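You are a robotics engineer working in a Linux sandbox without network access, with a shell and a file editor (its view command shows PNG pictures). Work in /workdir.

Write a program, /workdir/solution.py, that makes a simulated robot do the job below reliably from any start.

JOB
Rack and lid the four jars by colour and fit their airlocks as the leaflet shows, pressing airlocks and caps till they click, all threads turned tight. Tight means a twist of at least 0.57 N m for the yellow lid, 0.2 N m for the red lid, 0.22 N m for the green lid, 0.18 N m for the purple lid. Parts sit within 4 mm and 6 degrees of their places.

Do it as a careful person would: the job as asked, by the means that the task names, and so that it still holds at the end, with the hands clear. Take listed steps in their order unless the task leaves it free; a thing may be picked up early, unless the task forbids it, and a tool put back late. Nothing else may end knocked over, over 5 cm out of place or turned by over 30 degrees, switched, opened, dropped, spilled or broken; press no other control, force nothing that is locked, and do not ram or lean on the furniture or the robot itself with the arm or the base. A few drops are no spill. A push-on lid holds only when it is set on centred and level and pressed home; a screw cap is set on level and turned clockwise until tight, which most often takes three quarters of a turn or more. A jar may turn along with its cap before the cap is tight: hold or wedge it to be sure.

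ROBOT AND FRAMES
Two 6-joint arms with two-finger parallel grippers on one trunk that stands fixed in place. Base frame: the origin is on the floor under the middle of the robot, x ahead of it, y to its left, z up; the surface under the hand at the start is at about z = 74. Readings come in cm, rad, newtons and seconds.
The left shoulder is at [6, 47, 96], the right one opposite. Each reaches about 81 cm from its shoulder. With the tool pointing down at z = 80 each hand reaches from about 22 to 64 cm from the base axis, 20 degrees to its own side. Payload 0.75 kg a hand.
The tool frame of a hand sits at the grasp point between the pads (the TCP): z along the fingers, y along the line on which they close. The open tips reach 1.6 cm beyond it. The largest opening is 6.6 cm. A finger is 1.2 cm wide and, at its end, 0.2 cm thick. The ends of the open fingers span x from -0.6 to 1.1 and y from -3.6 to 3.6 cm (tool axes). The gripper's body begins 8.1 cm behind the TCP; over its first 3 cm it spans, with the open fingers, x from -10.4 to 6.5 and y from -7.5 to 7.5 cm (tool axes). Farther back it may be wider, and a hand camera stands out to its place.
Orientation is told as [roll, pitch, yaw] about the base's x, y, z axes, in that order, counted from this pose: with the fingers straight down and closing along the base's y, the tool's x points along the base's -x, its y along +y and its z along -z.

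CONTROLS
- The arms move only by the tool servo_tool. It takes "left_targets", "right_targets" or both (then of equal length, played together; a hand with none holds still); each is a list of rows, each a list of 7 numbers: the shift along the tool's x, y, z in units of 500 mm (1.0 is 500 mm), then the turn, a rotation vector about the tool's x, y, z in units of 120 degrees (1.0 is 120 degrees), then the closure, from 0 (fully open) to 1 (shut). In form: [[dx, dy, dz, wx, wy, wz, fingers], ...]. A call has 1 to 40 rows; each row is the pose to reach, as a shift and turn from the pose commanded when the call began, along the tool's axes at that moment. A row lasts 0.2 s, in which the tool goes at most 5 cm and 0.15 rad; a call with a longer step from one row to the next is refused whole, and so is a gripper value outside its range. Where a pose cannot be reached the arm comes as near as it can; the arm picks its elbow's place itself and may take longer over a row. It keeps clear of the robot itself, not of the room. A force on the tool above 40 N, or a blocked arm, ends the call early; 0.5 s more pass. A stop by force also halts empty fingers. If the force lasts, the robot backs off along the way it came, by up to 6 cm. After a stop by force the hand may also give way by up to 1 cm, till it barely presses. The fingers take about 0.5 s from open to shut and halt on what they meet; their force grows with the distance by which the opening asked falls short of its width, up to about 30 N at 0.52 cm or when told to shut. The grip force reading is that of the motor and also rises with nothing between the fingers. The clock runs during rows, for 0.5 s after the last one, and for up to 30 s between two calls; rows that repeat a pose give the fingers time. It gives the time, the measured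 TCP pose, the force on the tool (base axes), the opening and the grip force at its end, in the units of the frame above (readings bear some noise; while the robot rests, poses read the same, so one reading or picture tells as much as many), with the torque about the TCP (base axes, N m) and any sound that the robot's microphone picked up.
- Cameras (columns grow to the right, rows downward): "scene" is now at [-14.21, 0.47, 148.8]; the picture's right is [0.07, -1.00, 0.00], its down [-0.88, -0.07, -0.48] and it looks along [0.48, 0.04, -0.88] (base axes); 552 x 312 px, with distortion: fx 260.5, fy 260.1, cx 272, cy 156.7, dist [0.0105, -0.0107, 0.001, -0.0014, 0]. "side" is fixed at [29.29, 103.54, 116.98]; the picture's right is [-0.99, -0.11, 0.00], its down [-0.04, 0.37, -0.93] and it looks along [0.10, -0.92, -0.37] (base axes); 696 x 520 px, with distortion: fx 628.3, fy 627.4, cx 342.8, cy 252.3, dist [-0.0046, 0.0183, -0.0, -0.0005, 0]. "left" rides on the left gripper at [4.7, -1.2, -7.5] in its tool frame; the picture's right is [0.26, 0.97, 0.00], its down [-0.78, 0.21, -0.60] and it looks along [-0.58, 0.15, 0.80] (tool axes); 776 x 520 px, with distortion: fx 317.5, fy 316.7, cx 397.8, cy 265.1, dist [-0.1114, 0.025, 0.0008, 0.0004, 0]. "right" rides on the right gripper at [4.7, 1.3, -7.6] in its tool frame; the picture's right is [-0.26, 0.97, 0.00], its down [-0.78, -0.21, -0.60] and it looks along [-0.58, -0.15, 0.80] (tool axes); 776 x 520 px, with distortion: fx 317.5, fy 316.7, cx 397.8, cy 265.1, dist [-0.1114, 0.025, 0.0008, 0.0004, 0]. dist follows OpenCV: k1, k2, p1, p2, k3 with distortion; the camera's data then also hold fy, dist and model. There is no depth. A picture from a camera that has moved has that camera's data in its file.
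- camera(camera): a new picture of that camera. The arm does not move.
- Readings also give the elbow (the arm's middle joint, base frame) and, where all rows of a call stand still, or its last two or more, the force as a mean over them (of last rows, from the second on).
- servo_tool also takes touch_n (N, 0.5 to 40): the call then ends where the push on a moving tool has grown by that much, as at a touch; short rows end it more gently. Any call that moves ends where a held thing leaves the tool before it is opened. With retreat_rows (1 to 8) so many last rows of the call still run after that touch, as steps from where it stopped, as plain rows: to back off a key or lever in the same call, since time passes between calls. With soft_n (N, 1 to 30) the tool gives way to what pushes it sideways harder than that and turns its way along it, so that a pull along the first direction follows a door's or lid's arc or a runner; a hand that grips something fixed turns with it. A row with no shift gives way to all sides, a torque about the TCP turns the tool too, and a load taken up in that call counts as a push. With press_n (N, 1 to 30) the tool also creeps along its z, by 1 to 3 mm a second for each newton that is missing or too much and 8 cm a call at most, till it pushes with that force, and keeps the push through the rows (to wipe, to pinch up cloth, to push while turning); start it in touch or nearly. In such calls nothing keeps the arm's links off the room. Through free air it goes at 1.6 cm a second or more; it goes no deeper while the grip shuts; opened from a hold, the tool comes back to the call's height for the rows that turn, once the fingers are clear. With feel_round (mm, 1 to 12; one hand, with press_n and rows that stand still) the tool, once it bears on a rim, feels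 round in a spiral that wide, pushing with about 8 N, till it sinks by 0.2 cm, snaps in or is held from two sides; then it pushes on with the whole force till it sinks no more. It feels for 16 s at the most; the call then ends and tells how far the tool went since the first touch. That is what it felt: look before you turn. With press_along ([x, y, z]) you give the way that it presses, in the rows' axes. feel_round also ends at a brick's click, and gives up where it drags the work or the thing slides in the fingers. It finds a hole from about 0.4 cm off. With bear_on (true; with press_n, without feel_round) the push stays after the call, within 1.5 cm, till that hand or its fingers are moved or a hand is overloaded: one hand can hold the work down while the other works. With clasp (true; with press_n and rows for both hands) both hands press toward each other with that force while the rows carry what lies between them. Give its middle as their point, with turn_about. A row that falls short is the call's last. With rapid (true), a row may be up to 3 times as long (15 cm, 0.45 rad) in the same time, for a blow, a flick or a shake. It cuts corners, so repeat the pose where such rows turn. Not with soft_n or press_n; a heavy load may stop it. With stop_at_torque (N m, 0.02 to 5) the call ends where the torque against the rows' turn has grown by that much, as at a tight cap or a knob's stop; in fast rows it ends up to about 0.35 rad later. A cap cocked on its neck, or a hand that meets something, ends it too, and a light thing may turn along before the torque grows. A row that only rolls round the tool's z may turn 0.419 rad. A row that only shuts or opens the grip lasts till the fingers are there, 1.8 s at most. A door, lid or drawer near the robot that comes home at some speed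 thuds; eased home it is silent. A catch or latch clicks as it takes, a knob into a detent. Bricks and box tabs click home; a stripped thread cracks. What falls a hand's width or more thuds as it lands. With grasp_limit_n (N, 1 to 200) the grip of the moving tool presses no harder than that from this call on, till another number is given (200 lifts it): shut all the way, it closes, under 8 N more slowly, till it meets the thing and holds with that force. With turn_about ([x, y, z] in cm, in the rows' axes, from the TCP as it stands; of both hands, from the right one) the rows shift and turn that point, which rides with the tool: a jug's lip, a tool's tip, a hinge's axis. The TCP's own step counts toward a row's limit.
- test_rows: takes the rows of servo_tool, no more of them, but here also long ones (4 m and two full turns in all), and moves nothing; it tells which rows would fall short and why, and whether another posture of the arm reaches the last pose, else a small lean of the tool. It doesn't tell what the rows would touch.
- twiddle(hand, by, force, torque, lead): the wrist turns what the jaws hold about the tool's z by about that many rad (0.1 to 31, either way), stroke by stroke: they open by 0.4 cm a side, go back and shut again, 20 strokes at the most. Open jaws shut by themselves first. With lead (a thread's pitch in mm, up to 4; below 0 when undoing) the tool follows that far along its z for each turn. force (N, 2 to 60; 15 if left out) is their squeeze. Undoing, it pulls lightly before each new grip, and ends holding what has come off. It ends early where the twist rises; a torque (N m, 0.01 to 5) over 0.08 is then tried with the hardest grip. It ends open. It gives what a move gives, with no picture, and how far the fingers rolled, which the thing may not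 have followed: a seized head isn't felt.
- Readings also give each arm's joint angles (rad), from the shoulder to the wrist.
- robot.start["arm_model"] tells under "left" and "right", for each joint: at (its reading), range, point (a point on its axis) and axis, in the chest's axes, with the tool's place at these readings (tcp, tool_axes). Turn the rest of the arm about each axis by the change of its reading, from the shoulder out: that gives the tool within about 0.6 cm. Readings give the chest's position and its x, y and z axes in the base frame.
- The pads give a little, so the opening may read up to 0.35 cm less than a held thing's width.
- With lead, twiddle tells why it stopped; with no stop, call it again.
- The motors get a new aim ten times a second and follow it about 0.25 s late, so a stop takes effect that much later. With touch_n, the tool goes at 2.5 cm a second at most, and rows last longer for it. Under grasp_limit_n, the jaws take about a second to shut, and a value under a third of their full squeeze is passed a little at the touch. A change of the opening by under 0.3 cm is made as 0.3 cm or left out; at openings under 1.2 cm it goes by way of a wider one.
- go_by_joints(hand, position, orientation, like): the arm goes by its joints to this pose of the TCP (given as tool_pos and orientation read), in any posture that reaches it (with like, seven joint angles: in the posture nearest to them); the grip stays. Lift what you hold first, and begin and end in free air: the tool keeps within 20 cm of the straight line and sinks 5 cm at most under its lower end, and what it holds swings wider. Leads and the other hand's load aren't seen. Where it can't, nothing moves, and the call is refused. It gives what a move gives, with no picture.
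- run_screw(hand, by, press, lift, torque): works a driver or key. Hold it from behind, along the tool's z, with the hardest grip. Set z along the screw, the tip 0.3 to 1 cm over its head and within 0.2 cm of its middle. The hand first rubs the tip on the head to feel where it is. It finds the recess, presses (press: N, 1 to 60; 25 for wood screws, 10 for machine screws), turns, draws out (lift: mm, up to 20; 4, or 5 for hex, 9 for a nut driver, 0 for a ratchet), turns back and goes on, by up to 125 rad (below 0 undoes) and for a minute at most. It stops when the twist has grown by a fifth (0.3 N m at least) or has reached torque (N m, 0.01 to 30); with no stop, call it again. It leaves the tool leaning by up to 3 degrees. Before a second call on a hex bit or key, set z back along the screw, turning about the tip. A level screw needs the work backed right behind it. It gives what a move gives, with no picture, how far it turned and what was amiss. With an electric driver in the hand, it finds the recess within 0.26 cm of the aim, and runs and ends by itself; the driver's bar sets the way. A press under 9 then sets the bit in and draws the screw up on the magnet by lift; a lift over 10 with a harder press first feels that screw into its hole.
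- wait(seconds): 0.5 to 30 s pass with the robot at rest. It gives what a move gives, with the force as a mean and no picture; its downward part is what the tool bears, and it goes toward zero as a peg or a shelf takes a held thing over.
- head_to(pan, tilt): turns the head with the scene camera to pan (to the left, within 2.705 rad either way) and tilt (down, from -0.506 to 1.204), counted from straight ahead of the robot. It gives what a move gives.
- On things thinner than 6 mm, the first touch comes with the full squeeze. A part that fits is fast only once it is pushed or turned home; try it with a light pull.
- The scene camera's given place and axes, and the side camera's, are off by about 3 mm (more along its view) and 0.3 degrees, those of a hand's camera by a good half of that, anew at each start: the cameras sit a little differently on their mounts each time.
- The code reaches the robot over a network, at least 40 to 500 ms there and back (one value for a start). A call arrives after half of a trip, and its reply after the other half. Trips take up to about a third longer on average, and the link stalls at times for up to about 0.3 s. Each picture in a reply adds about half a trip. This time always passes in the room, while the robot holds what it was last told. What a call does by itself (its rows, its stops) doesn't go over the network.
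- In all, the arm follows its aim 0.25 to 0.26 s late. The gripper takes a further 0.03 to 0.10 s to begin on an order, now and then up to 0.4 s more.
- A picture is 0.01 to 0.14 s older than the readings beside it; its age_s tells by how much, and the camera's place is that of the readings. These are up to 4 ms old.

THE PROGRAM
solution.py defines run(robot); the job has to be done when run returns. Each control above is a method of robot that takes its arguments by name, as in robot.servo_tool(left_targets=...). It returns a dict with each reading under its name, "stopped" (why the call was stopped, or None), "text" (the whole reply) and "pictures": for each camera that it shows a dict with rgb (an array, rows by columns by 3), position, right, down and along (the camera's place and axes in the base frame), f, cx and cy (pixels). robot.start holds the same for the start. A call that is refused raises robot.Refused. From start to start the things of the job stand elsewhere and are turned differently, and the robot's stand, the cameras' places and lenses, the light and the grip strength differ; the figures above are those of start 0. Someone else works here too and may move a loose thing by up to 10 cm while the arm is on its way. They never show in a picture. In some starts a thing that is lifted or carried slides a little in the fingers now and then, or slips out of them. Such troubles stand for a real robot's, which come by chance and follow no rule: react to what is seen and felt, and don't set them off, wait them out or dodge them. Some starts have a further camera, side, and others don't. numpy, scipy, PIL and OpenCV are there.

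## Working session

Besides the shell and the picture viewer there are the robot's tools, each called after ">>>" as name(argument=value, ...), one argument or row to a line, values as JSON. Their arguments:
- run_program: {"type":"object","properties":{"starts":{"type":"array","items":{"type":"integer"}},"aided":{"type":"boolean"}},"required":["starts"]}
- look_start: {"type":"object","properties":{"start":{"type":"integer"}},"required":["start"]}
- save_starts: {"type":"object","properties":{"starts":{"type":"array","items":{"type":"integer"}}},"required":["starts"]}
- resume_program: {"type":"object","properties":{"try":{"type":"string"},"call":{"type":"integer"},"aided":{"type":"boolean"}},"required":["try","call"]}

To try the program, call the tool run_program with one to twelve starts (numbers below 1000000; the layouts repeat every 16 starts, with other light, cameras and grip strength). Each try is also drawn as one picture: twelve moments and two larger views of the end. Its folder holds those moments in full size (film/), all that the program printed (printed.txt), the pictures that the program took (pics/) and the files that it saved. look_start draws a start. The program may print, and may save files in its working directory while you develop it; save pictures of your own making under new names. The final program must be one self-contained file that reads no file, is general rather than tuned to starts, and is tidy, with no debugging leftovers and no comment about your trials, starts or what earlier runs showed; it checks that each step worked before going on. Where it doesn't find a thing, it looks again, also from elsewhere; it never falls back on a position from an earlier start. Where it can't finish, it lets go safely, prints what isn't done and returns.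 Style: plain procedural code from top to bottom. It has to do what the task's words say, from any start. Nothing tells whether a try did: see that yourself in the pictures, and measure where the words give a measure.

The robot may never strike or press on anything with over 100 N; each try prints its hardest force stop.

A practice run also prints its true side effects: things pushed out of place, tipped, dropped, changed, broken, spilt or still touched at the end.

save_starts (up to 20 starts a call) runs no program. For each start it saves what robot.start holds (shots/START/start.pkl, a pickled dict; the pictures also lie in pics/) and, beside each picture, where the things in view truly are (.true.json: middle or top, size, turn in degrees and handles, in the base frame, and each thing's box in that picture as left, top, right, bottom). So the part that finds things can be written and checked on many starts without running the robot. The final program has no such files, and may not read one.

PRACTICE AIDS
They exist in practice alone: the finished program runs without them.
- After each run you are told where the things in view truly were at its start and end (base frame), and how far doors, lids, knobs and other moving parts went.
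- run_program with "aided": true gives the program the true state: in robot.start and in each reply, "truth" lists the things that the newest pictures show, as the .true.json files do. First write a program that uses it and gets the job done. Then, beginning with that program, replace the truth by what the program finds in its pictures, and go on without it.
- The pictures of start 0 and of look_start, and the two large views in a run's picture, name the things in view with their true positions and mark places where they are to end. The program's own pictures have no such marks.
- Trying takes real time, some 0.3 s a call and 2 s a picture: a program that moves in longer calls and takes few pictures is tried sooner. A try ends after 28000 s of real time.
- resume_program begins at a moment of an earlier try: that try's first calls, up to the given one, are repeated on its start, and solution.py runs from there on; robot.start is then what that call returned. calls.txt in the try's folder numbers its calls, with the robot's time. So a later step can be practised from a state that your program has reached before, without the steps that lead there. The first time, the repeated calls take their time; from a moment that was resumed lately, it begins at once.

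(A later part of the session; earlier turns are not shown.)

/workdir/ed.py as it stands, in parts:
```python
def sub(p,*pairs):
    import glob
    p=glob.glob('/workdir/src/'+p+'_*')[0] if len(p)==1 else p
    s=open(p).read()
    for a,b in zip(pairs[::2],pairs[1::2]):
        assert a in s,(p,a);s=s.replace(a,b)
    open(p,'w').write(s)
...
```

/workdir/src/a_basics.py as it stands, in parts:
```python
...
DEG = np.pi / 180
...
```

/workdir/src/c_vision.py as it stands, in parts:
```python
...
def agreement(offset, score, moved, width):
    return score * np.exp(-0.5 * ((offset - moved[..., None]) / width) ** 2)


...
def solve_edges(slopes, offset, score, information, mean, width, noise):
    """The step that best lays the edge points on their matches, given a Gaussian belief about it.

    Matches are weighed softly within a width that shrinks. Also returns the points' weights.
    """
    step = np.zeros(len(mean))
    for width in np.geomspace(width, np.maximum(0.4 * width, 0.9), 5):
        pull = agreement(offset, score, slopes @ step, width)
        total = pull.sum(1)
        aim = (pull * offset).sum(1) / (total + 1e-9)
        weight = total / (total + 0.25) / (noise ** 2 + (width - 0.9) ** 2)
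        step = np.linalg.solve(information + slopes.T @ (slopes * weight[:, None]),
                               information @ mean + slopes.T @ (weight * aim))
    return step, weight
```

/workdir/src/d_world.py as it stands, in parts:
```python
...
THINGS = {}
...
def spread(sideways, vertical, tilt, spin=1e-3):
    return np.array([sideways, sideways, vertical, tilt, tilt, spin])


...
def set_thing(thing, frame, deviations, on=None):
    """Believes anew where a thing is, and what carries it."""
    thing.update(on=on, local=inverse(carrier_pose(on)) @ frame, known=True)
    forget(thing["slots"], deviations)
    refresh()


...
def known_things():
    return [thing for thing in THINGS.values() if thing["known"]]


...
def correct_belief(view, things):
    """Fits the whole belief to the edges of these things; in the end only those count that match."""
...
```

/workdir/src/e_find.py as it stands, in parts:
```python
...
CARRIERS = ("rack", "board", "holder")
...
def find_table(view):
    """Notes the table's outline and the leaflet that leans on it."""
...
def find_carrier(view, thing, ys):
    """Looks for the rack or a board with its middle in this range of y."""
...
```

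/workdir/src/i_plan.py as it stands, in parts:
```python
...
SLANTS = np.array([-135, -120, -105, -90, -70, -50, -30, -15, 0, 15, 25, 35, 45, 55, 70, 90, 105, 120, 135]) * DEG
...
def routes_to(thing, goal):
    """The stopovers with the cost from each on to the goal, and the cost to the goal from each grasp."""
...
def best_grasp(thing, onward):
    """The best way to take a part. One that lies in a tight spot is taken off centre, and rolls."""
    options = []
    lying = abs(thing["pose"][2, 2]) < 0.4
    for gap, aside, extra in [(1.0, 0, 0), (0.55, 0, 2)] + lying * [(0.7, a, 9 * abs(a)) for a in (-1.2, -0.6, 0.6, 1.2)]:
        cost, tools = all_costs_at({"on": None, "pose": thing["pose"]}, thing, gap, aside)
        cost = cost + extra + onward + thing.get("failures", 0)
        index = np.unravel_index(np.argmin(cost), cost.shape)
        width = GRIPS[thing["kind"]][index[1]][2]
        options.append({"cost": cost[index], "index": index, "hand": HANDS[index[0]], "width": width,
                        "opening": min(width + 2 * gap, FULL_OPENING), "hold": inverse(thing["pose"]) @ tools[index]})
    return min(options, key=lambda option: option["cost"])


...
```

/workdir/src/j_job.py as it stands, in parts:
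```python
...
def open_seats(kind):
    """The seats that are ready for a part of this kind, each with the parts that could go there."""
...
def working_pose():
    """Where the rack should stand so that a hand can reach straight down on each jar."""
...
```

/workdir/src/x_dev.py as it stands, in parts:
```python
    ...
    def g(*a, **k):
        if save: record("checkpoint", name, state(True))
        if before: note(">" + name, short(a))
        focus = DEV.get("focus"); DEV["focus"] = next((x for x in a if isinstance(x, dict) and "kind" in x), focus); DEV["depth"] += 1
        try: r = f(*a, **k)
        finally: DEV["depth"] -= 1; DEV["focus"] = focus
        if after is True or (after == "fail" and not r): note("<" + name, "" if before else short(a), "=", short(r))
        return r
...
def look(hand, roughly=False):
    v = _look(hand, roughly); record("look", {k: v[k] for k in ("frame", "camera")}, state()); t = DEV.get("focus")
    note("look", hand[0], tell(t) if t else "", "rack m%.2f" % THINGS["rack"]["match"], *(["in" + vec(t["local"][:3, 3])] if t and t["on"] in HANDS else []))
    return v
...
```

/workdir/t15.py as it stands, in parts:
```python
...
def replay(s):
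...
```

```bash
cd /workdir && cat src/x_dev.py; cat exp.sh; cat dev.py; cat t15.py; cat ed.py; cat lst.py; ls; ls runs
```

```text
import os, pickle, time, types, traceback
np.set_printoptions(precision=2, suppress=True, linewidth=190)
DEV = {"calls": 0, "depth": 0, "t0": time.time(), "out": None}
def note(*a): print("%4d %4.0f" % (DEV["calls"], ROBOT.get("reading", {}).get("t", 0)) + " " * DEV["depth"], *a, file=DEV["out"], flush=True)
def slim(r):
    return dict(r, pictures={c: dict(p, rgb=cv2.imencode(".jpg", p["rgb"], [cv2.IMWRITE_JPEG_QUALITY, 97, cv2.IMWRITE_JPEG_SAMPLING_FACTOR, cv2.IMWRITE_JPEG_SAMPLING_FACTOR_444])[1]) for c, p in r.get("pictures", {}).items()})
def state(cov=False): return dict(THINGS=THINGS, ARM=ARM, TABLE=TABLE, FURNITURE=FURNITURE, BELIEF=dict(errors=BELIEF["errors"], cov=BELIEF["cov"] if cov else np.diag(BELIEF["cov"]).copy()))
def record(*a): pickle.dump((DEV["calls"],) + a, DEV["log"]); DEV["log"].flush()
def logged(robot):
    def wrap(name):
        def call(**kw):
            r = getattr(robot, name)(**kw); DEV["calls"] += 1; record(name, kw, slim(r))
            if "truth" in r: DEV["truth"] = r["truth"]
            x = [l for l in r.get("text", "").split("\n") if "heard" in l]
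            if r.get("stopped") or x: note("!!", r.get("stopped"), x, [r.get(h + "_ft_force") for h in HANDS])
            return r
        return call
    return types.SimpleNamespace(start=robot.start, Refused=robot.Refused, **{n: wrap(n) for n in ("servo_tool", "camera", "head_to", "wait")})
def vec(v): return "(" + ",".join("%.2f" % x for x in v) + ")"
def tilt_of(f): return np.arccos(np.clip(f[2, 2], -1, 1)) / DEG
def tell(t):
    s = "%s%s t%.0f m%.2f s%.2f" % (t["name"], vec(t["pose"][:3, 3]), tilt_of(t["pose"]), t["match"], t["share"])
    T = DEV.get("truth", [])
    if T and THINGS["rack"]["known"]:
        off = THINGS["rack"]["pose"][:3, 3] - T[0]["centre"]
        c = [(norm(t["pose"][:3, 3] - off - x["centre"]), i) for i, x in enumerate(T) if x["name"].endswith(t["kind"]) and x["name"].startswith(t["colour"])]
        if c and min(c)[0] < 3: x = T[min(c)[1]]; s += " err%s T%d" % (vec(t["pose"][:3, 3] - off - x["centre"]), x["tilt"])
    return s
def short(a):
    if isinstance(a, dict):
        if "kind" in a: return tell(a)
        if "hold" in a: return "grasp %s g%d sl%.0f c%.1f o%.1f" % (a["hand"], a["index"][1], SLANTS[a["index"][2]] / DEG, a["cost"], a["opening"])
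        if "pose" in a: return "@%s%s t%.0f" % (a.get("on"), vec(a["pose"][:3, 3]), tilt_of(a["pose"]))
        return ""
    if isinstance(a, np.ndarray): return vec(a[:3, 3]) if a.shape == (4, 4) else vec(a) if a.shape == (3,) else ""
    if isinstance(a, tuple): return " ".join(map(short, a))
    if isinstance(a, list): return ""
    return "%.2f" % a if isinstance(a, float) else str(a)
def trace(name, before=True, after=True, save=False):
    f = globals()[name]
    def g(*a, **k):
        if save: record("checkpoint", name, state(True))
        if before: note(">" + name, short(a))
        focus = DEV.get("focus"); DEV["focus"] = next((x for x in a if isinstance(x, dict) and "kind" in x), focus); DEV["depth"] += 1
        try: r = f(*a, **k)
        finally: DEV["depth"] -= 1; DEV["focus"] = focus
        if after is True or (after == "fail" and not r): note("<" + name, "" if before else short(a), "=", short(r))
        return r
    globals()[name] = g
for n in ("fit_all", "screw_tight", "bring", "slide_rack"): trace(n, after=False, save=True)
for n in ("survey", "search", "put", "enter", "tighten_with_both_hands", "set_aside"): trace(n)
for n in ("pick", "press_home", "sits_in", "float_is_in", "twist_felt", "lose", "accept_sighting", "best_place", "best_grasp"): trace(n, before=False)
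for n in ("travel", "go_to_see", "follow", "holds_still"): trace(n, before=False, after="fail")
_look, _run, _shut, _refit = look, run, shut_on, refit
def look(hand, roughly=False):
    v = _look(hand, roughly); record("look", {k: v[k] for k in ("frame", "camera")}, state()); t = DEV.get("focus")
    note("look", hand[0], tell(t) if t else "", "rack m%.2f" % THINGS["rack"]["match"], *(["in" + vec(t["local"][:3, 3])] if t and t["on"] in HANDS else []))
    return v
def shut_on(hand, thing):
    r = _shut(hand, thing); note("shut", r, ARM[hand]["opening"], ROBOT["reading"][hand + "_finger_force"]); return r
def refit(view, thing):
    m, p = thing["match"], thing["pose"]; _refit(view, thing)
    if thing["match"] != m: note("refit m%.2f" % m, vec(thing["pose"][:3, 3] - p[:3, 3]), tell(thing))
def restore(robot, path, call):
    f = open(path, "rb")
    while True:
        r = pickle.load(f)
        if r[0] == call and r[1] == "checkpoint": break
    s = r[3]; THINGS.update(s["THINGS"]); ARM.update(s["ARM"]); TABLE.update(s["TABLE"]); FURNITURE[:] = s["FURNITURE"]; BELIEF.update(s["BELIEF"]); DEV["calls"] = call
    ROBOT.update(robot=robot, heard=""); take_reading(robot.wait(seconds=0.5))
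def run(robot):
    DEV.update(out=open("out.txt", "w"), log=open("log.pkl", "wb")); record("start", {}, slim(robot.start))
    try: globals().get("experiment", _run)(logged(robot))
    except Exception: note(traceback.format_exc()); print(traceback.format_exc()[-300:])
    note("END", [next_step(c) for c in COLOURS], "real %.0f cpu %.0f" % (time.time() - DEV["t0"], time.process_time()))
    for t in known_things(): note("  ", tell(t), t["on"])
#!/bin/bash
cat /workdir/src/[a-j]_*.py /workdir/src/x_dev.py $1 > /workdir/solution.py
"""offline helpers"""
import glob,pickle,sys,json,time
import numpy as np, cv2
np.set_printoptions(precision=2,suppress=True,linewidth=190)
for _f in sorted(glob.glob('/workdir/src/[a-j]_*.py')): exec(compile(open(_f).read(),_f,'exec'),globals())
def from_truth(T):
    out=[]
    for i,t in enumerate(T):
        w=t['name'].split();k=w[-1]
        R=turn([0,0,t['yaw']*DEG]) if k=='rack' else np.eye(3)
        out.append({'name':f'{k}{i}','kind':k,'colour':w[0],'pose':pose(t['centre'],R),'tilt':t['tilt']})
    return out
def draw(view,things,scene=None,sc=2,mask=True):
    im=cv2.resize(view['rgb'].astype(np.uint8),None,fx=sc,fy=sc,interpolation=cv2.INTER_CUBIC)
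    if mask:
        cs,_=cv2.findContours(cv2.resize(view['hidden'],None,fx=sc,fy=sc),cv2.RETR_LIST,cv2.CHAIN_APPROX_NONE);cv2.drawContours(im,cs,-1,(90,90,255),1)
    for t in things:
        e=visible_edges(view,t,scene if scene is not None else things)
        if not len(e['pixels']): continue
        search_edges(view,e,t['colour'],3);g=agreement(e['offset'],e['score'],np.zeros(len(e['pixels'])),1.2).max(1)
        for p,a in zip(e['pixels'],g): cv2.circle(im,tuple((((p+.5)*sc-.5)*16).astype(int)),16,(0,255,255) if a>.3 else (255,0,255),-1,cv2.LINE_AA,4)
    return im
def show(ims,cols=2,name='a'):
    h=max(i.shape[0] for i in ims);w=max(i.shape[1] for i in ims);W=np.zeros((h*((len(ims)+cols-1)//cols),w*min(cols,len(ims)),3),np.uint8)
    for k,i in enumerate(ims): W[k//cols*h:k//cols*h+i.shape[0],k%cols*w:k%cols*w+i.shape[1]]=i
    cv2.imwrite(f'/workdir/v/{name}.png',W[...,::-1])
def load_views(s,run='011'):
    L=pickle.load(open(f'/workdir/runs/{run}_start{s}/log.pkl','rb'));V,T=pickle.load(open(f'/workdir/runs/{run}_start{s}/views.pkl','rb'));out=[]
    for tag,i,d,tools in V:
        p=dict(L[i][2]['pictures'][d['camera']]);p['rgb']=cv2.imdecode(p['rgb'],1);v=make_view(p);v.update(d,tag=tag,raw=p['rgb'],tools=tools,index=i)
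        if d['camera'] in HANDS: hide_fingers(v,tools[d['camera']],6.6)
        out.append(v)
    return out,T
def crop(v,p,half,size=200,im=None):
    c=project(v,np.array(p));k=v['lens'][0]/norm(v['frame'][:3,3]-p)*half;s=size/2/k
    return cv2.warpAffine(v['raw'] if im is None else im,np.array([[s,0,size/2-s*c[0]],[0,s,size/2-s*c[1]]]),(size,size),flags=cv2.INTER_CUBIC)
def label(im,t): cv2.putText(im,t,(2,11),0,.4,(0,0,0),3);cv2.putText(im,t,(2,11),0,.4,(255,255,0));return im
from dev import *
import types
def replay(s):
    L=pickle.load(open(f'/workdir/runs/011_start{s}/log.pkl','rb'));V,T=pickle.load(open(f'/workdir/runs/011_start{s}/views.pkl','rb'))
    def full(r): return dict(r,pictures={c:dict(p,rgb=cv2.imdecode(p['rgb'],1)) for c,p in r['pictures'].items()})
    rob=types.SimpleNamespace(start=full(L[0][2]));begin(rob);FURNITURE.clear();TABLE['outline']=np.array([[19, -75], [95, -75], [95, 90], [19, 90]], np.float32)
    for k in CARRIERS: add_thing(k,k,'wood')
    for k,c in (('lid',None),('jar',None),('float','blue'),('cap','white'),('airlock','clear')):
        for i in range(4): add_thing(f'{k} {i}' if c else f'{COLOURS[i]} {k}',k,c or COLOURS[i])
    for tag,i,d,tools in V:
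        take_reading(L[i-1][2]);rob.camera=lambda camera: full(L[i][2]);v=take_view(d['camera']);v['tag']=tag;v['ref']=d['frame']
        yield v,T
if __name__=='__main__':
  ims=[]
  for s in (1,3,5,6,8,9,11,12,14,15):
    for v,T in replay(s):
        if v['tag']=='scene':
            t0=time.time();find_table(v);find_carrier(v,THINGS['rack'],np.arange(-25,40,.8));y=THINGS['rack']['pose'][1,3]
            find_carrier(v,THINGS['board'],y+np.arange(20,50,.8));find_carrier(v,THINGS['holder'],y-np.arange(20,50,.8))
            print(s,'%.1f'%(time.time()-t0),THINGS['rack']['pose'][:3,3]-T[0]['centre'],[(round(rate(v,t)['match'],2)) for t in known_things()],end=' ')
            im=draw(v,known_things(),sc=1.3);unexplained(v,THINGS['cap 0']);cs,_=cv2.findContours(cv2.resize(v['on table'],None,fx=1.3,fy=1.3),1,1);cv2.drawContours(im,cs,-1,(0,255,0),1);ims.append(im[:280])
        elif v['tag']=='calib':
            align_roughly(v);correct_belief(v,known_things(),(14,8,4,3));e=step_between(v['frame'],v['ref']);print('| %.2f %.1f m%.2f'%(norm(e[:3]),norm(e[3:])/DEG,rate(v,THINGS['rack'])['match']),end=' ')
    print()
  show(ims,2)
def sub(p,*pairs):
    import glob
    p=glob.glob('/workdir/src/'+p+'_*')[0] if len(p)==1 else p
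    s=open(p).read()
    for a,b in zip(pairs[::2],pairs[1::2]):
        assert a in s,(p,a);s=s.replace(a,b)
    open(p,'w').write(s)
def func(p,text,after=None):
    """replace (or insert after another) a top-level function"""
    import glob,re
    p=glob.glob('/workdir/src/'+p+'_*')[0];s=open(p).read();text=text.strip('\n')+'\n'
    name=after or re.match(r'def (\w+)',text).group(1)
    m=re.search(r'^def '+name+r'\(.*?\n(?=\n\n\S|\Z)',s,re.S|re.M);assert m,name
    open(p,'w').write(s[:m.end()]+'\n\n'+text+s[m.end():] if after else s[:m.start()]+text+s[m.end():])
def drop(p,name):
    import glob,re
    p=glob.glob('/workdir/src/'+p+'_*')[0];s=open(p).read()
    m=re.search(r'\n\n^def '+name+r'\(.*?\n(?=\n\n\S|\Z)',s,re.S|re.M);assert m,name
    open(p,'w').write(s[:m.start()]+s[m.end():])
import json,glob,sys,pickle
for s in map(int,sys.argv[1:]):
    T={}
    for f in glob.glob(f'shots/{s}/pics/*.true.json'):
        for t in json.load(open(f))['things']:
            T[(t['name'],tuple(t['centre']))]=t
    st=pickle.load(open(f'shots/{s}/start.pkl','rb'))
    print('== start',s,list(st['pictures']),st['left_tool_pos'],st['right_tool_pos'],st['chest position'],st['chest axes'][0],st['head pan, tilt'],st['arm_model']['left']['point'][1], st['pictures']['scene']['position'],[ (c,p['f'],p['rgb'].shape) for c,p in st['pictures'].items()])
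    for k in sorted(T):
        t=T[k]; print('  ',t['name'],t['centre'],t['size'],t['yaw'],t['tilt'],t['foot_top_z'],{a:b for a,b in t.items() if a not in('name','centre','size','yaw','tilt','foot_top_z','box')} or '')
boxpose.py
dev.py
ed.py
ex
exp.sh
kin0.py
lst.py
mont.py
pics
runs
shots
solution.py
src
src_old
start0
t1.py
t10.py
t11.py
t12.py
t13.py
t14.py
t15.py
t16.py
t2.py
t3.py
t4.py
t5.py
t6.py
t7.py
t8.py
t9.py
v
002_start0
003_start0
004_start0
004_start7
004_start9
005_start0
006_start0
007_start0
007_start16
007_start48
008_start0
008_start16
008_start32
008_start48
009_start0
009_start16
009_start32
009_start48
009_start64
010_start0
010_start16
011_start1
011_start11
011_start12
011_start14
011_start15
011_start3
011_start5
011_start6
011_start8
011_start9
012_start0
012_start3
```

```bash
cd /workdir && python3 - <<'E'
from ed import *
sub('c','pull = agreement(offset, score, slopes @ step, width)','pull = agreement(offset, score, slopes @ step, np.reshape(width, (-1, 1)))')
sub('t15.py','correct_belief(v,known_things(),(14,8,4,3))','correct_belief(v,known_things())')
E
cat > t17.py <<'E'
from t15 import *
import t15,dev
for s in map(int,sys.argv[1:]):
    for v,T in replay(s):
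        t0=time.time()
        if v['tag']=='scene':
            find_carrier(v,THINGS['rack'],np.arange(-25,40,.8));find_table(v);y=THINGS['rack']['pose'][1,3]
            find_carrier(v,THINGS['board'],y+np.arange(20,50,.8));find_carrier(v,THINGS['holder'],y-np.arange(20,50,.8))
        else:
            look(v['camera'],roughly=v['tag']=='calib')
        print(s,v['tag'],'%.1f'%(time.time()-t0),len(known_things()),[round(THINGS[k]['match'],2) for k in CARRIERS])
    for t in known_things(): print('  ',t['name'],t['pose'][:3,3],'%.0f m%.2f w%.1f'%(np.arccos(min(1,t['pose'][2,2]))/DEG,t['match'],t['way_up']))
    t0=time.time();g=working_pose();print(g[:3,3],time.time()-t0)
    set_thing(THINGS['rack'],g,spread(.1,.1,.01))
    for kind in ('jar','lid','airlock','float','cap'):
        for k in range(4):
            t0=time.time();goal,parts=open_seats(kind)[0]
            if not parts: print('none');break
            places,onward=routes_to(parts[0],goal);gs=[best_grasp(p,onward) for p in parts];i=int(np.argmin([g['cost'] for g in gs]));g=gs[i];p=parts[i]
            print(p['name'],'->',goal['on'],'%.1f'%g['cost'],g['hand'],g['index'][1],'%.0f'%(SLANTS[g['index'][2]]/DEG),g['opening'],'t%.1f'%(time.time()-t0))
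            set_thing(p,goal['pose'],spread(.1,.1,.01),goal['on']);p['fitted']=True;p['tight']=kind=='lid'
E
python3 t17.py 3
```

```text
3 scene 0.4 3 [0.0, 0.0, 0.0]
3 calib 0.5 4 [np.float64(0.94), np.float64(0.7), 0.0]
3 calib 0.6 6 [np.float64(0.93), np.float64(0.98), np.float64(0.78)]
3 calib 0.3 6 [np.float64(0.91), 0.0, np.float64(0.78)]
3 survey 0.5 8 [np.float64(0.99), np.float64(0.72), np.float64(0.78)]
3 survey 0.2 8 [np.float64(0.91), np.float64(0.78), np.float64(0.78)]
3 survey 0.2 8 [0.0, np.float64(0.81), np.float64(0.78)]
3 calib 0.5 9 [np.float64(0.94), np.float64(0.81), np.float64(0.5)]
3 calib 0.2 9 [np.float64(0.9), np.float64(0.81), 0.0]
3 calib 0.8 14 [np.float64(0.95), np.float64(0.6), np.float64(0.45)]
3 survey 0.5 17 [0.0, np.float64(0.6), np.float64(0.6)]
3 survey 0.4 18 [np.float64(0.9), np.float64(0.6), np.float64(0.5)]
3 survey 0.2 18 [0.0, np.float64(0.6), np.float64(0.31)]
3 close blue float 0.2 18 [0.0, np.float64(0.6), np.float64(0.12)]
3 close blue float 0.3 18 [0.0, np.float64(0.6), np.float64(0.41)]
3 close blue float 0.3 19 [0.0, np.float64(0.6), np.float64(0.46)]
3 close white dust cap 0.3 20 [np.float64(0.97), np.float64(0.6), np.float64(0.52)]
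3 close white dust cap 0.2 20 [np.float64(0.77), np.float64(0.6), np.float64(0.5)]
3 close white dust cap 0.2 20 [np.float64(0.98), np.float64(0.6), np.float64(0.31)]
   rack [46.92  3.16 75.81] 0 m0.98 w0.0
   board [43.81 35.77 74.5 ] 0 m0.60 w0.0
   holder [ 43.18 -30.64  74.49] 0 m0.31 w0.0
   red lid [43.35 33.41 75.92] 1 m0.00 w0.0
   green lid [34.82 28.25 75.93] 1 m0.00 w0.0
   yellow jar [52.41 27.73 80.47] 0 m0.26 w0.0
   red jar [60.76 45.32 79.38] 0 m0.84 w0.0
   purple jar [52.64 35.52 80.47] 0 m0.68 w0.0
   float 0 [ 48.31 -34.53  76.73] 1 m0.45 w0.0
   float 1 [ 46.44 -23.75  76.73] 1 m0.97 w0.0
   float 2 [ 38.66 -27.2   76.7 ] 1 m0.88 w0.0
   float 3 [ 52.32 -44.7   75.08] 91 m0.00 w1.6
   cap 0 [ 38.73 -22.    75.59] 1 m1.00 w0.0
   cap 1 [ 38.78 -33.58  75.6 ] 1 m0.99 w0.0
   cap 2 [ 33.52 -42.77  75.53] 29 m0.00 w0.0
   cap 3 [ 30.54 -25.15  75.25] 19 m0.96 w0.0
   airlock 0 [ 52.7  -21.92  79.83] 0 m0.58 w0.0
   airlock 1 [ 52.75 -33.5   79.84] 0 m0.00 w0.0
   airlock 2 [ 52.73 -27.71  79.82] 0 m0.53 w0.0
   airlock 3 [ 69.18 -39.22  75.67] 90 m0.86 w3.0
[31.    1.16 75.81] 0.05878639221191406Traceback (most recent call last):
  File "/workdir/t17.py", line 19, in <module>
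    places,onward=routes_to(parts[0],goal);gs=[best_grasp(p,onward) for p in parts];i=int(np.argmin([g['cost'] for g in gs]));g=gs[i];p=parts[i]
                                               ~~~~~~~~~~^^^^^^^^^^
  File "/workdir/src/i_plan.py", line 126, in best_grasp
    for gap, aside, extra in [(1.0, 0, 0), (0.55, 0, 2)] + lying * [(0.7, a, 9 * abs(a)) for a in (-1.2, -0.6, 0.6, 1.2)]:
                                                           ~~~~~~^~~~~~~~~~~~~~~~~~~~~~~~~~~~~~~~~~~~~~~~~~~~~~~~~~~~~~~~
TypeError: can't multiply sequence by non-int of type 'numpy.bool'
```

```bash
cd /workdir && python3 - <<'E'
from ed import *
sub('i','''    lying = abs(thing["pose"][2, 2]) < 0.4
    for gap, aside, extra in [(1.0, 0, 0), (0.55, 0, 2)] + lying * [(0.7, a, 9 * abs(a)) for a in (-1.2, -0.6, 0.6, 1.2)]:''','''    asides = (-1.2, -0.6, 0.6, 1.2) if abs(thing["pose"][2, 2]) < 0.4 else ()
    for gap, aside, extra in [(1.0, 0, 0), (0.55, 0, 2)] + [(0.7, aside, 9 * abs(aside)) for aside in asides]:''')
E
sed -i "s/if not parts: print('none');break/if not parts:\n                p=missing_parts([kind])[-1 if kind in ('jar','lid') else 0];print('none',p['name']);set_thing(p,goal['pose'],spread(.1,.1,.01),goal['on']);p['fitted']=True;p['tight']=kind=='lid';continue/" t17.py; python3 t17.py 3 | tail -22; python3 lst.py 3 | cut -c1-100
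```

```text
   airlock 3 [ 69.18 -39.22  75.67] 90 m0.86 w3.0
[31.    1.16 75.81] 0.059578657150268555
purple jar -> rack 2.3 left 0 35 6.4 t0.7
none green jar
red jar -> rack 0.1 left 0 15 6.4 t0.7
yellow jar -> rack 0.1 left 0 15 6.4 t0.7
none purple lid
green lid -> green jar 0.8 left 0 25 6.6 t0.5
red lid -> red jar 0.9 left 0 25 6.6 t0.5
none yellow lid
airlock 0 -> yellow lid 3.0 right 1 35 5.2 t1.2
airlock 1 -> red lid 0.2 right 1 25 5.2 t0.9
airlock 2 -> green lid 0.1 right 0 25 5.2 t0.7
airlock 3 -> purple lid 30.7 right 0 -90 4.6 t0.7
float 1 -> airlock 0 4.1 right 0 35 4.15 t0.6
float 2 -> airlock 1 0.7 right 0 25 4.15 t0.6
float 0 -> airlock 2 1.9 right 0 15 4.15 t0.6
float 3 -> airlock 3 8.1 right 0 45 3.25 t0.5
cap 2 -> airlock 0 3.7 right 0 45 5.8 t0.6
cap 3 -> airlock 1 1.4 right 0 25 5.8 t0.6
cap 0 -> airlock 2 1.8 right 0 25 5.8 t0.6
cap 1 -> airlock 3 1.9 right 0 25 5.8 t0.6
== start 3 ['scene', 'right', 'left', 'side'] [35.25, 3.44, 101.12] [33.49, -25.1, 105.87] [0.0, -0.
   blue float [39.0, -27.5, 76.7] [2.2, 2.2, 3.4] 158.0 0 [75.0, 78.4] 
   blue float [46.8, -24.1, 76.7] [2.2, 2.2, 3.4] 39.0 0 [75.0, 78.4] 
   blue float [48.6, -34.9, 76.7] [2.2, 2.2, 3.4] -92.0 0 [75.0, 78.4] 
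   blue float [52.6, -45.1, 75.1] [2.2, 2.2, 3.4] -179.0 89 [73.7, 76.4] 
   clear airlock [53.1, -28.1, 79.8] [3.2, 3.2, 9.0] -90.0 0 [75.3, 84.3] 
   clear airlock [53.1, -22.3, 79.8] [3.2, 3.2, 9.0] -90.0 0 [75.3, 84.3] 
   green banded jar [43.8, 44.1, 80.5] [5.6, 5.6, 11.0] -140.0 0 [75.0, 86.0] 
   green lid [35.4, 28.0, 75.9] [5.3, 5.2, 1.9] -92.0 0 [75.0, 76.9] 
   jar rack [47.4, 2.8, 75.8] [36.0, 10.0, 3.6] -87.0 0 [74.0, 77.6] 
   purple banded jar [53.2, 35.2, 80.5] [5.6, 5.6, 11.0] -92.0 0 [75.0, 86.0] 
   red banded jar [61.4, 45.0, 79.5] [5.6, 5.6, 11.0] 164.0 0 [74.0, 85.0] 
   red lid [44.0, 33.1, 75.9] [5.3, 5.2, 1.9] 70.0 0 [75.0, 76.9] 
   white dust cap [30.9, -25.4, 75.3] [3.8, 3.8, 1.2] 47.0 25 [73.6, 77.0] 
   white dust cap [39.1, -22.3, 75.6] [3.8, 3.8, 1.2] -90.0 0 [75.0, 76.2] 
   yellow banded jar [53.0, 27.4, 80.5] [5.6, 5.6, 11.0] -92.0 0 [75.0, 86.0] 
   yellow lid [34.1, 35.6, 75.9] [5.3, 5.2, 1.9] -101.0 0 [75.0, 76.9] 
```

```bash
cd /workdir && ./exp.sh && python3 -c "import ast;ast.parse(open('solution.py').read())" && (python3 -m pyflakes solution.py 2>/dev/null | head)
```

```text
(no output)
```

>>> run_program(
  starts=[0,3],
  aided=true,
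)

```text
start 0: the program ran to its end; ended at 4635 s after 2200 calls; force stops 5, the hardest at 41 N; side effects: none; picture: runs/013_start0/film.png
truly, at the start (base frame, cm): jar rack middle [41.4, 13.1, 75.8], turned -85.0 degrees; yellow banded jar middle [48.4, 37.2, 80.5], turned -90.0 degrees; blue float middle [42.7, -20.2, 76.7], turned 79.0 degrees; red banded jar middle [49.5, 55.4, 80.5], turned -96.0 degrees; blue float middle [37.7, -18.7, 76.7], turned -24.0 degrees; green banded jar middle [39.6, 52.8, 80.5], turned -90.0 degrees; blue float middle [27.3, -10.5, 76.7], turned 173.0 degrees; purple banded jar middle [48.4, 45.0, 80.5], turned -90.0 degrees; blue float middle [42.5, -29.2, 76.7], turned -116.0 degrees; yellow lid middle [30.8, 45.0, 75.9], turned -90.0 degrees; clear airlock middle [48.1, -12.3, 79.8], turned -90.0 degrees; white dust cap middle [34.1, -12.3, 75.6], turned -90.0 degrees; red lid middle [39.6, 37.2, 75.9], turned -90.0 degrees; clear airlock middle [61.0, -22.1, 75.6], turned 172.0 degrees; white dust cap middle [29.6, -18.1, 75.6], turned -90.0 degrees; green lid middle [30.8, 37.2, 75.9], turned -90.0 degrees
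truly, at the end (base frame, cm): jar rack middle [31.0, 11.8, 75.8], turned -90.0 degrees; yellow banded jar middle [32.8, 23.9, 81.0], turned -149.0 degrees; blue float middle [31.8, 16.2, 90.2], turned -173.0 degrees; red banded jar middle [31.7, 16.3, 80.5], turned 139.0 degrees; blue float middle [27.9, -5.1, 90.0], turned 53.0 degrees; green banded jar middle [31.8, 7.2, 80.5], turned -11.0 degrees; blue float middle [27.3, -10.5, 76.7], turned 173.0 degrees; purple banded jar middle [30.6, -2.6, 81.0], turned 58.0 degrees; blue float middle [32.0, 7.4, 90.2], turned -124.0 degrees; yellow lid middle [34.5, 21.9, 86.0], turned -49.0 degrees; clear airlock middle [31.7, 16.3, 88.7], turned -28.0 degrees; white dust cap middle [42.2, -41.8, 75.9], turned 89.0 degrees; red lid middle [31.7, 16.3, 85.7], turned 10.0 degrees; clear airlock middle [61.0, -22.1, 75.6], turned 172.0 degrees; white dust cap middle [31.8, 7.2, 92.9], turned 121.0 degrees; green lid middle [31.8, 7.2, 85.7], turned 130.0 degrees
Not done: the yellow jar, from its step 'lid' on.

start 3: the program ran to its end; ended at 1762 s after 1074 calls; force stops 6, the hardest at 44 N; side effects: none; picture: runs/013_start3/film.png
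truly, at the start (base frame, cm): jar rack middle [47.4, 2.8, 75.8], turned -87.0 degrees; yellow banded jar middle [53.0, 27.4, 80.5], turned -92.0 degrees; blue float middle [48.6, -34.9, 76.7], turned -92.0 degrees; red banded jar middle [61.4, 45.0, 79.5], turned 164.0 degrees; blue float middle [39.0, -27.5, 76.7], turned 158.0 degrees; green banded jar middle [43.8, 44.1, 80.5], turned -140.0 degrees; blue float middle [46.8, -24.1, 76.7], turned 39.0 degrees; purple banded jar middle [53.2, 35.2, 80.5], turned -92.0 degrees; blue float middle [52.6, -45.1, 75.1], turned -179.0 degrees; yellow lid middle [34.1, 35.6, 75.9], turned -101.0 degrees; clear airlock middle [53.1, -22.3, 79.8], turned -90.0 degrees; white dust cap middle [39.1, -22.3, 75.6], turned -90.0 degrees; red lid middle [44.0, 33.1, 75.9], turned 70.0 degrees; clear airlock middle [53.1, -28.1, 79.8], turned -90.0 degrees; white dust cap middle [30.9, -25.4, 75.3], turned 47.0 degrees; green lid middle [35.4, 28.0, 75.9], turned -92.0 degrees
truly, at the end (base frame, cm): jar rack middle [31.8, 1.7, 75.8], turned -90.0 degrees; yellow banded jar middle [32.6, 15.2, 80.5], turned -102.0 degrees; blue float middle [32.3, -2.5, 90.2], turned 161.0 degrees; red banded jar middle [32.3, 6.4, 80.5], turned -46.0 degrees; blue float middle [32.6, 15.3, 90.2], turned 53.0 degrees; green banded jar middle [32.4, -2.7, 80.5], turned 156.0 degrees; blue float middle [32.1, 6.5, 90.2], turned 151.0 degrees; purple banded jar middle [32.3, -11.6, 80.5], turned -49.0 degrees; blue float middle [32.3, -11.6, 90.2], turned 76.0 degrees; yellow lid middle [32.6, 15.2, 85.7], turned -157.0 degrees; clear airlock middle [32.6, 15.2, 88.7], turned 1.0 degrees; white dust cap middle [32.3, 6.4, 92.9], turned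 -135.0 degrees; red lid middle [32.3, 6.4, 85.7], turned 116.0 degrees; clear airlock middle [32.4, -2.7, 88.7], turned -18.0 degrees; white dust cap middle [32.6, 15.2, 92.9], turned -60.0 degrees; green lid middle [32.4, -2.7, 85.7], turned -110.0 degrees
Not done: the purple jar, from its step 'cap' on.
```

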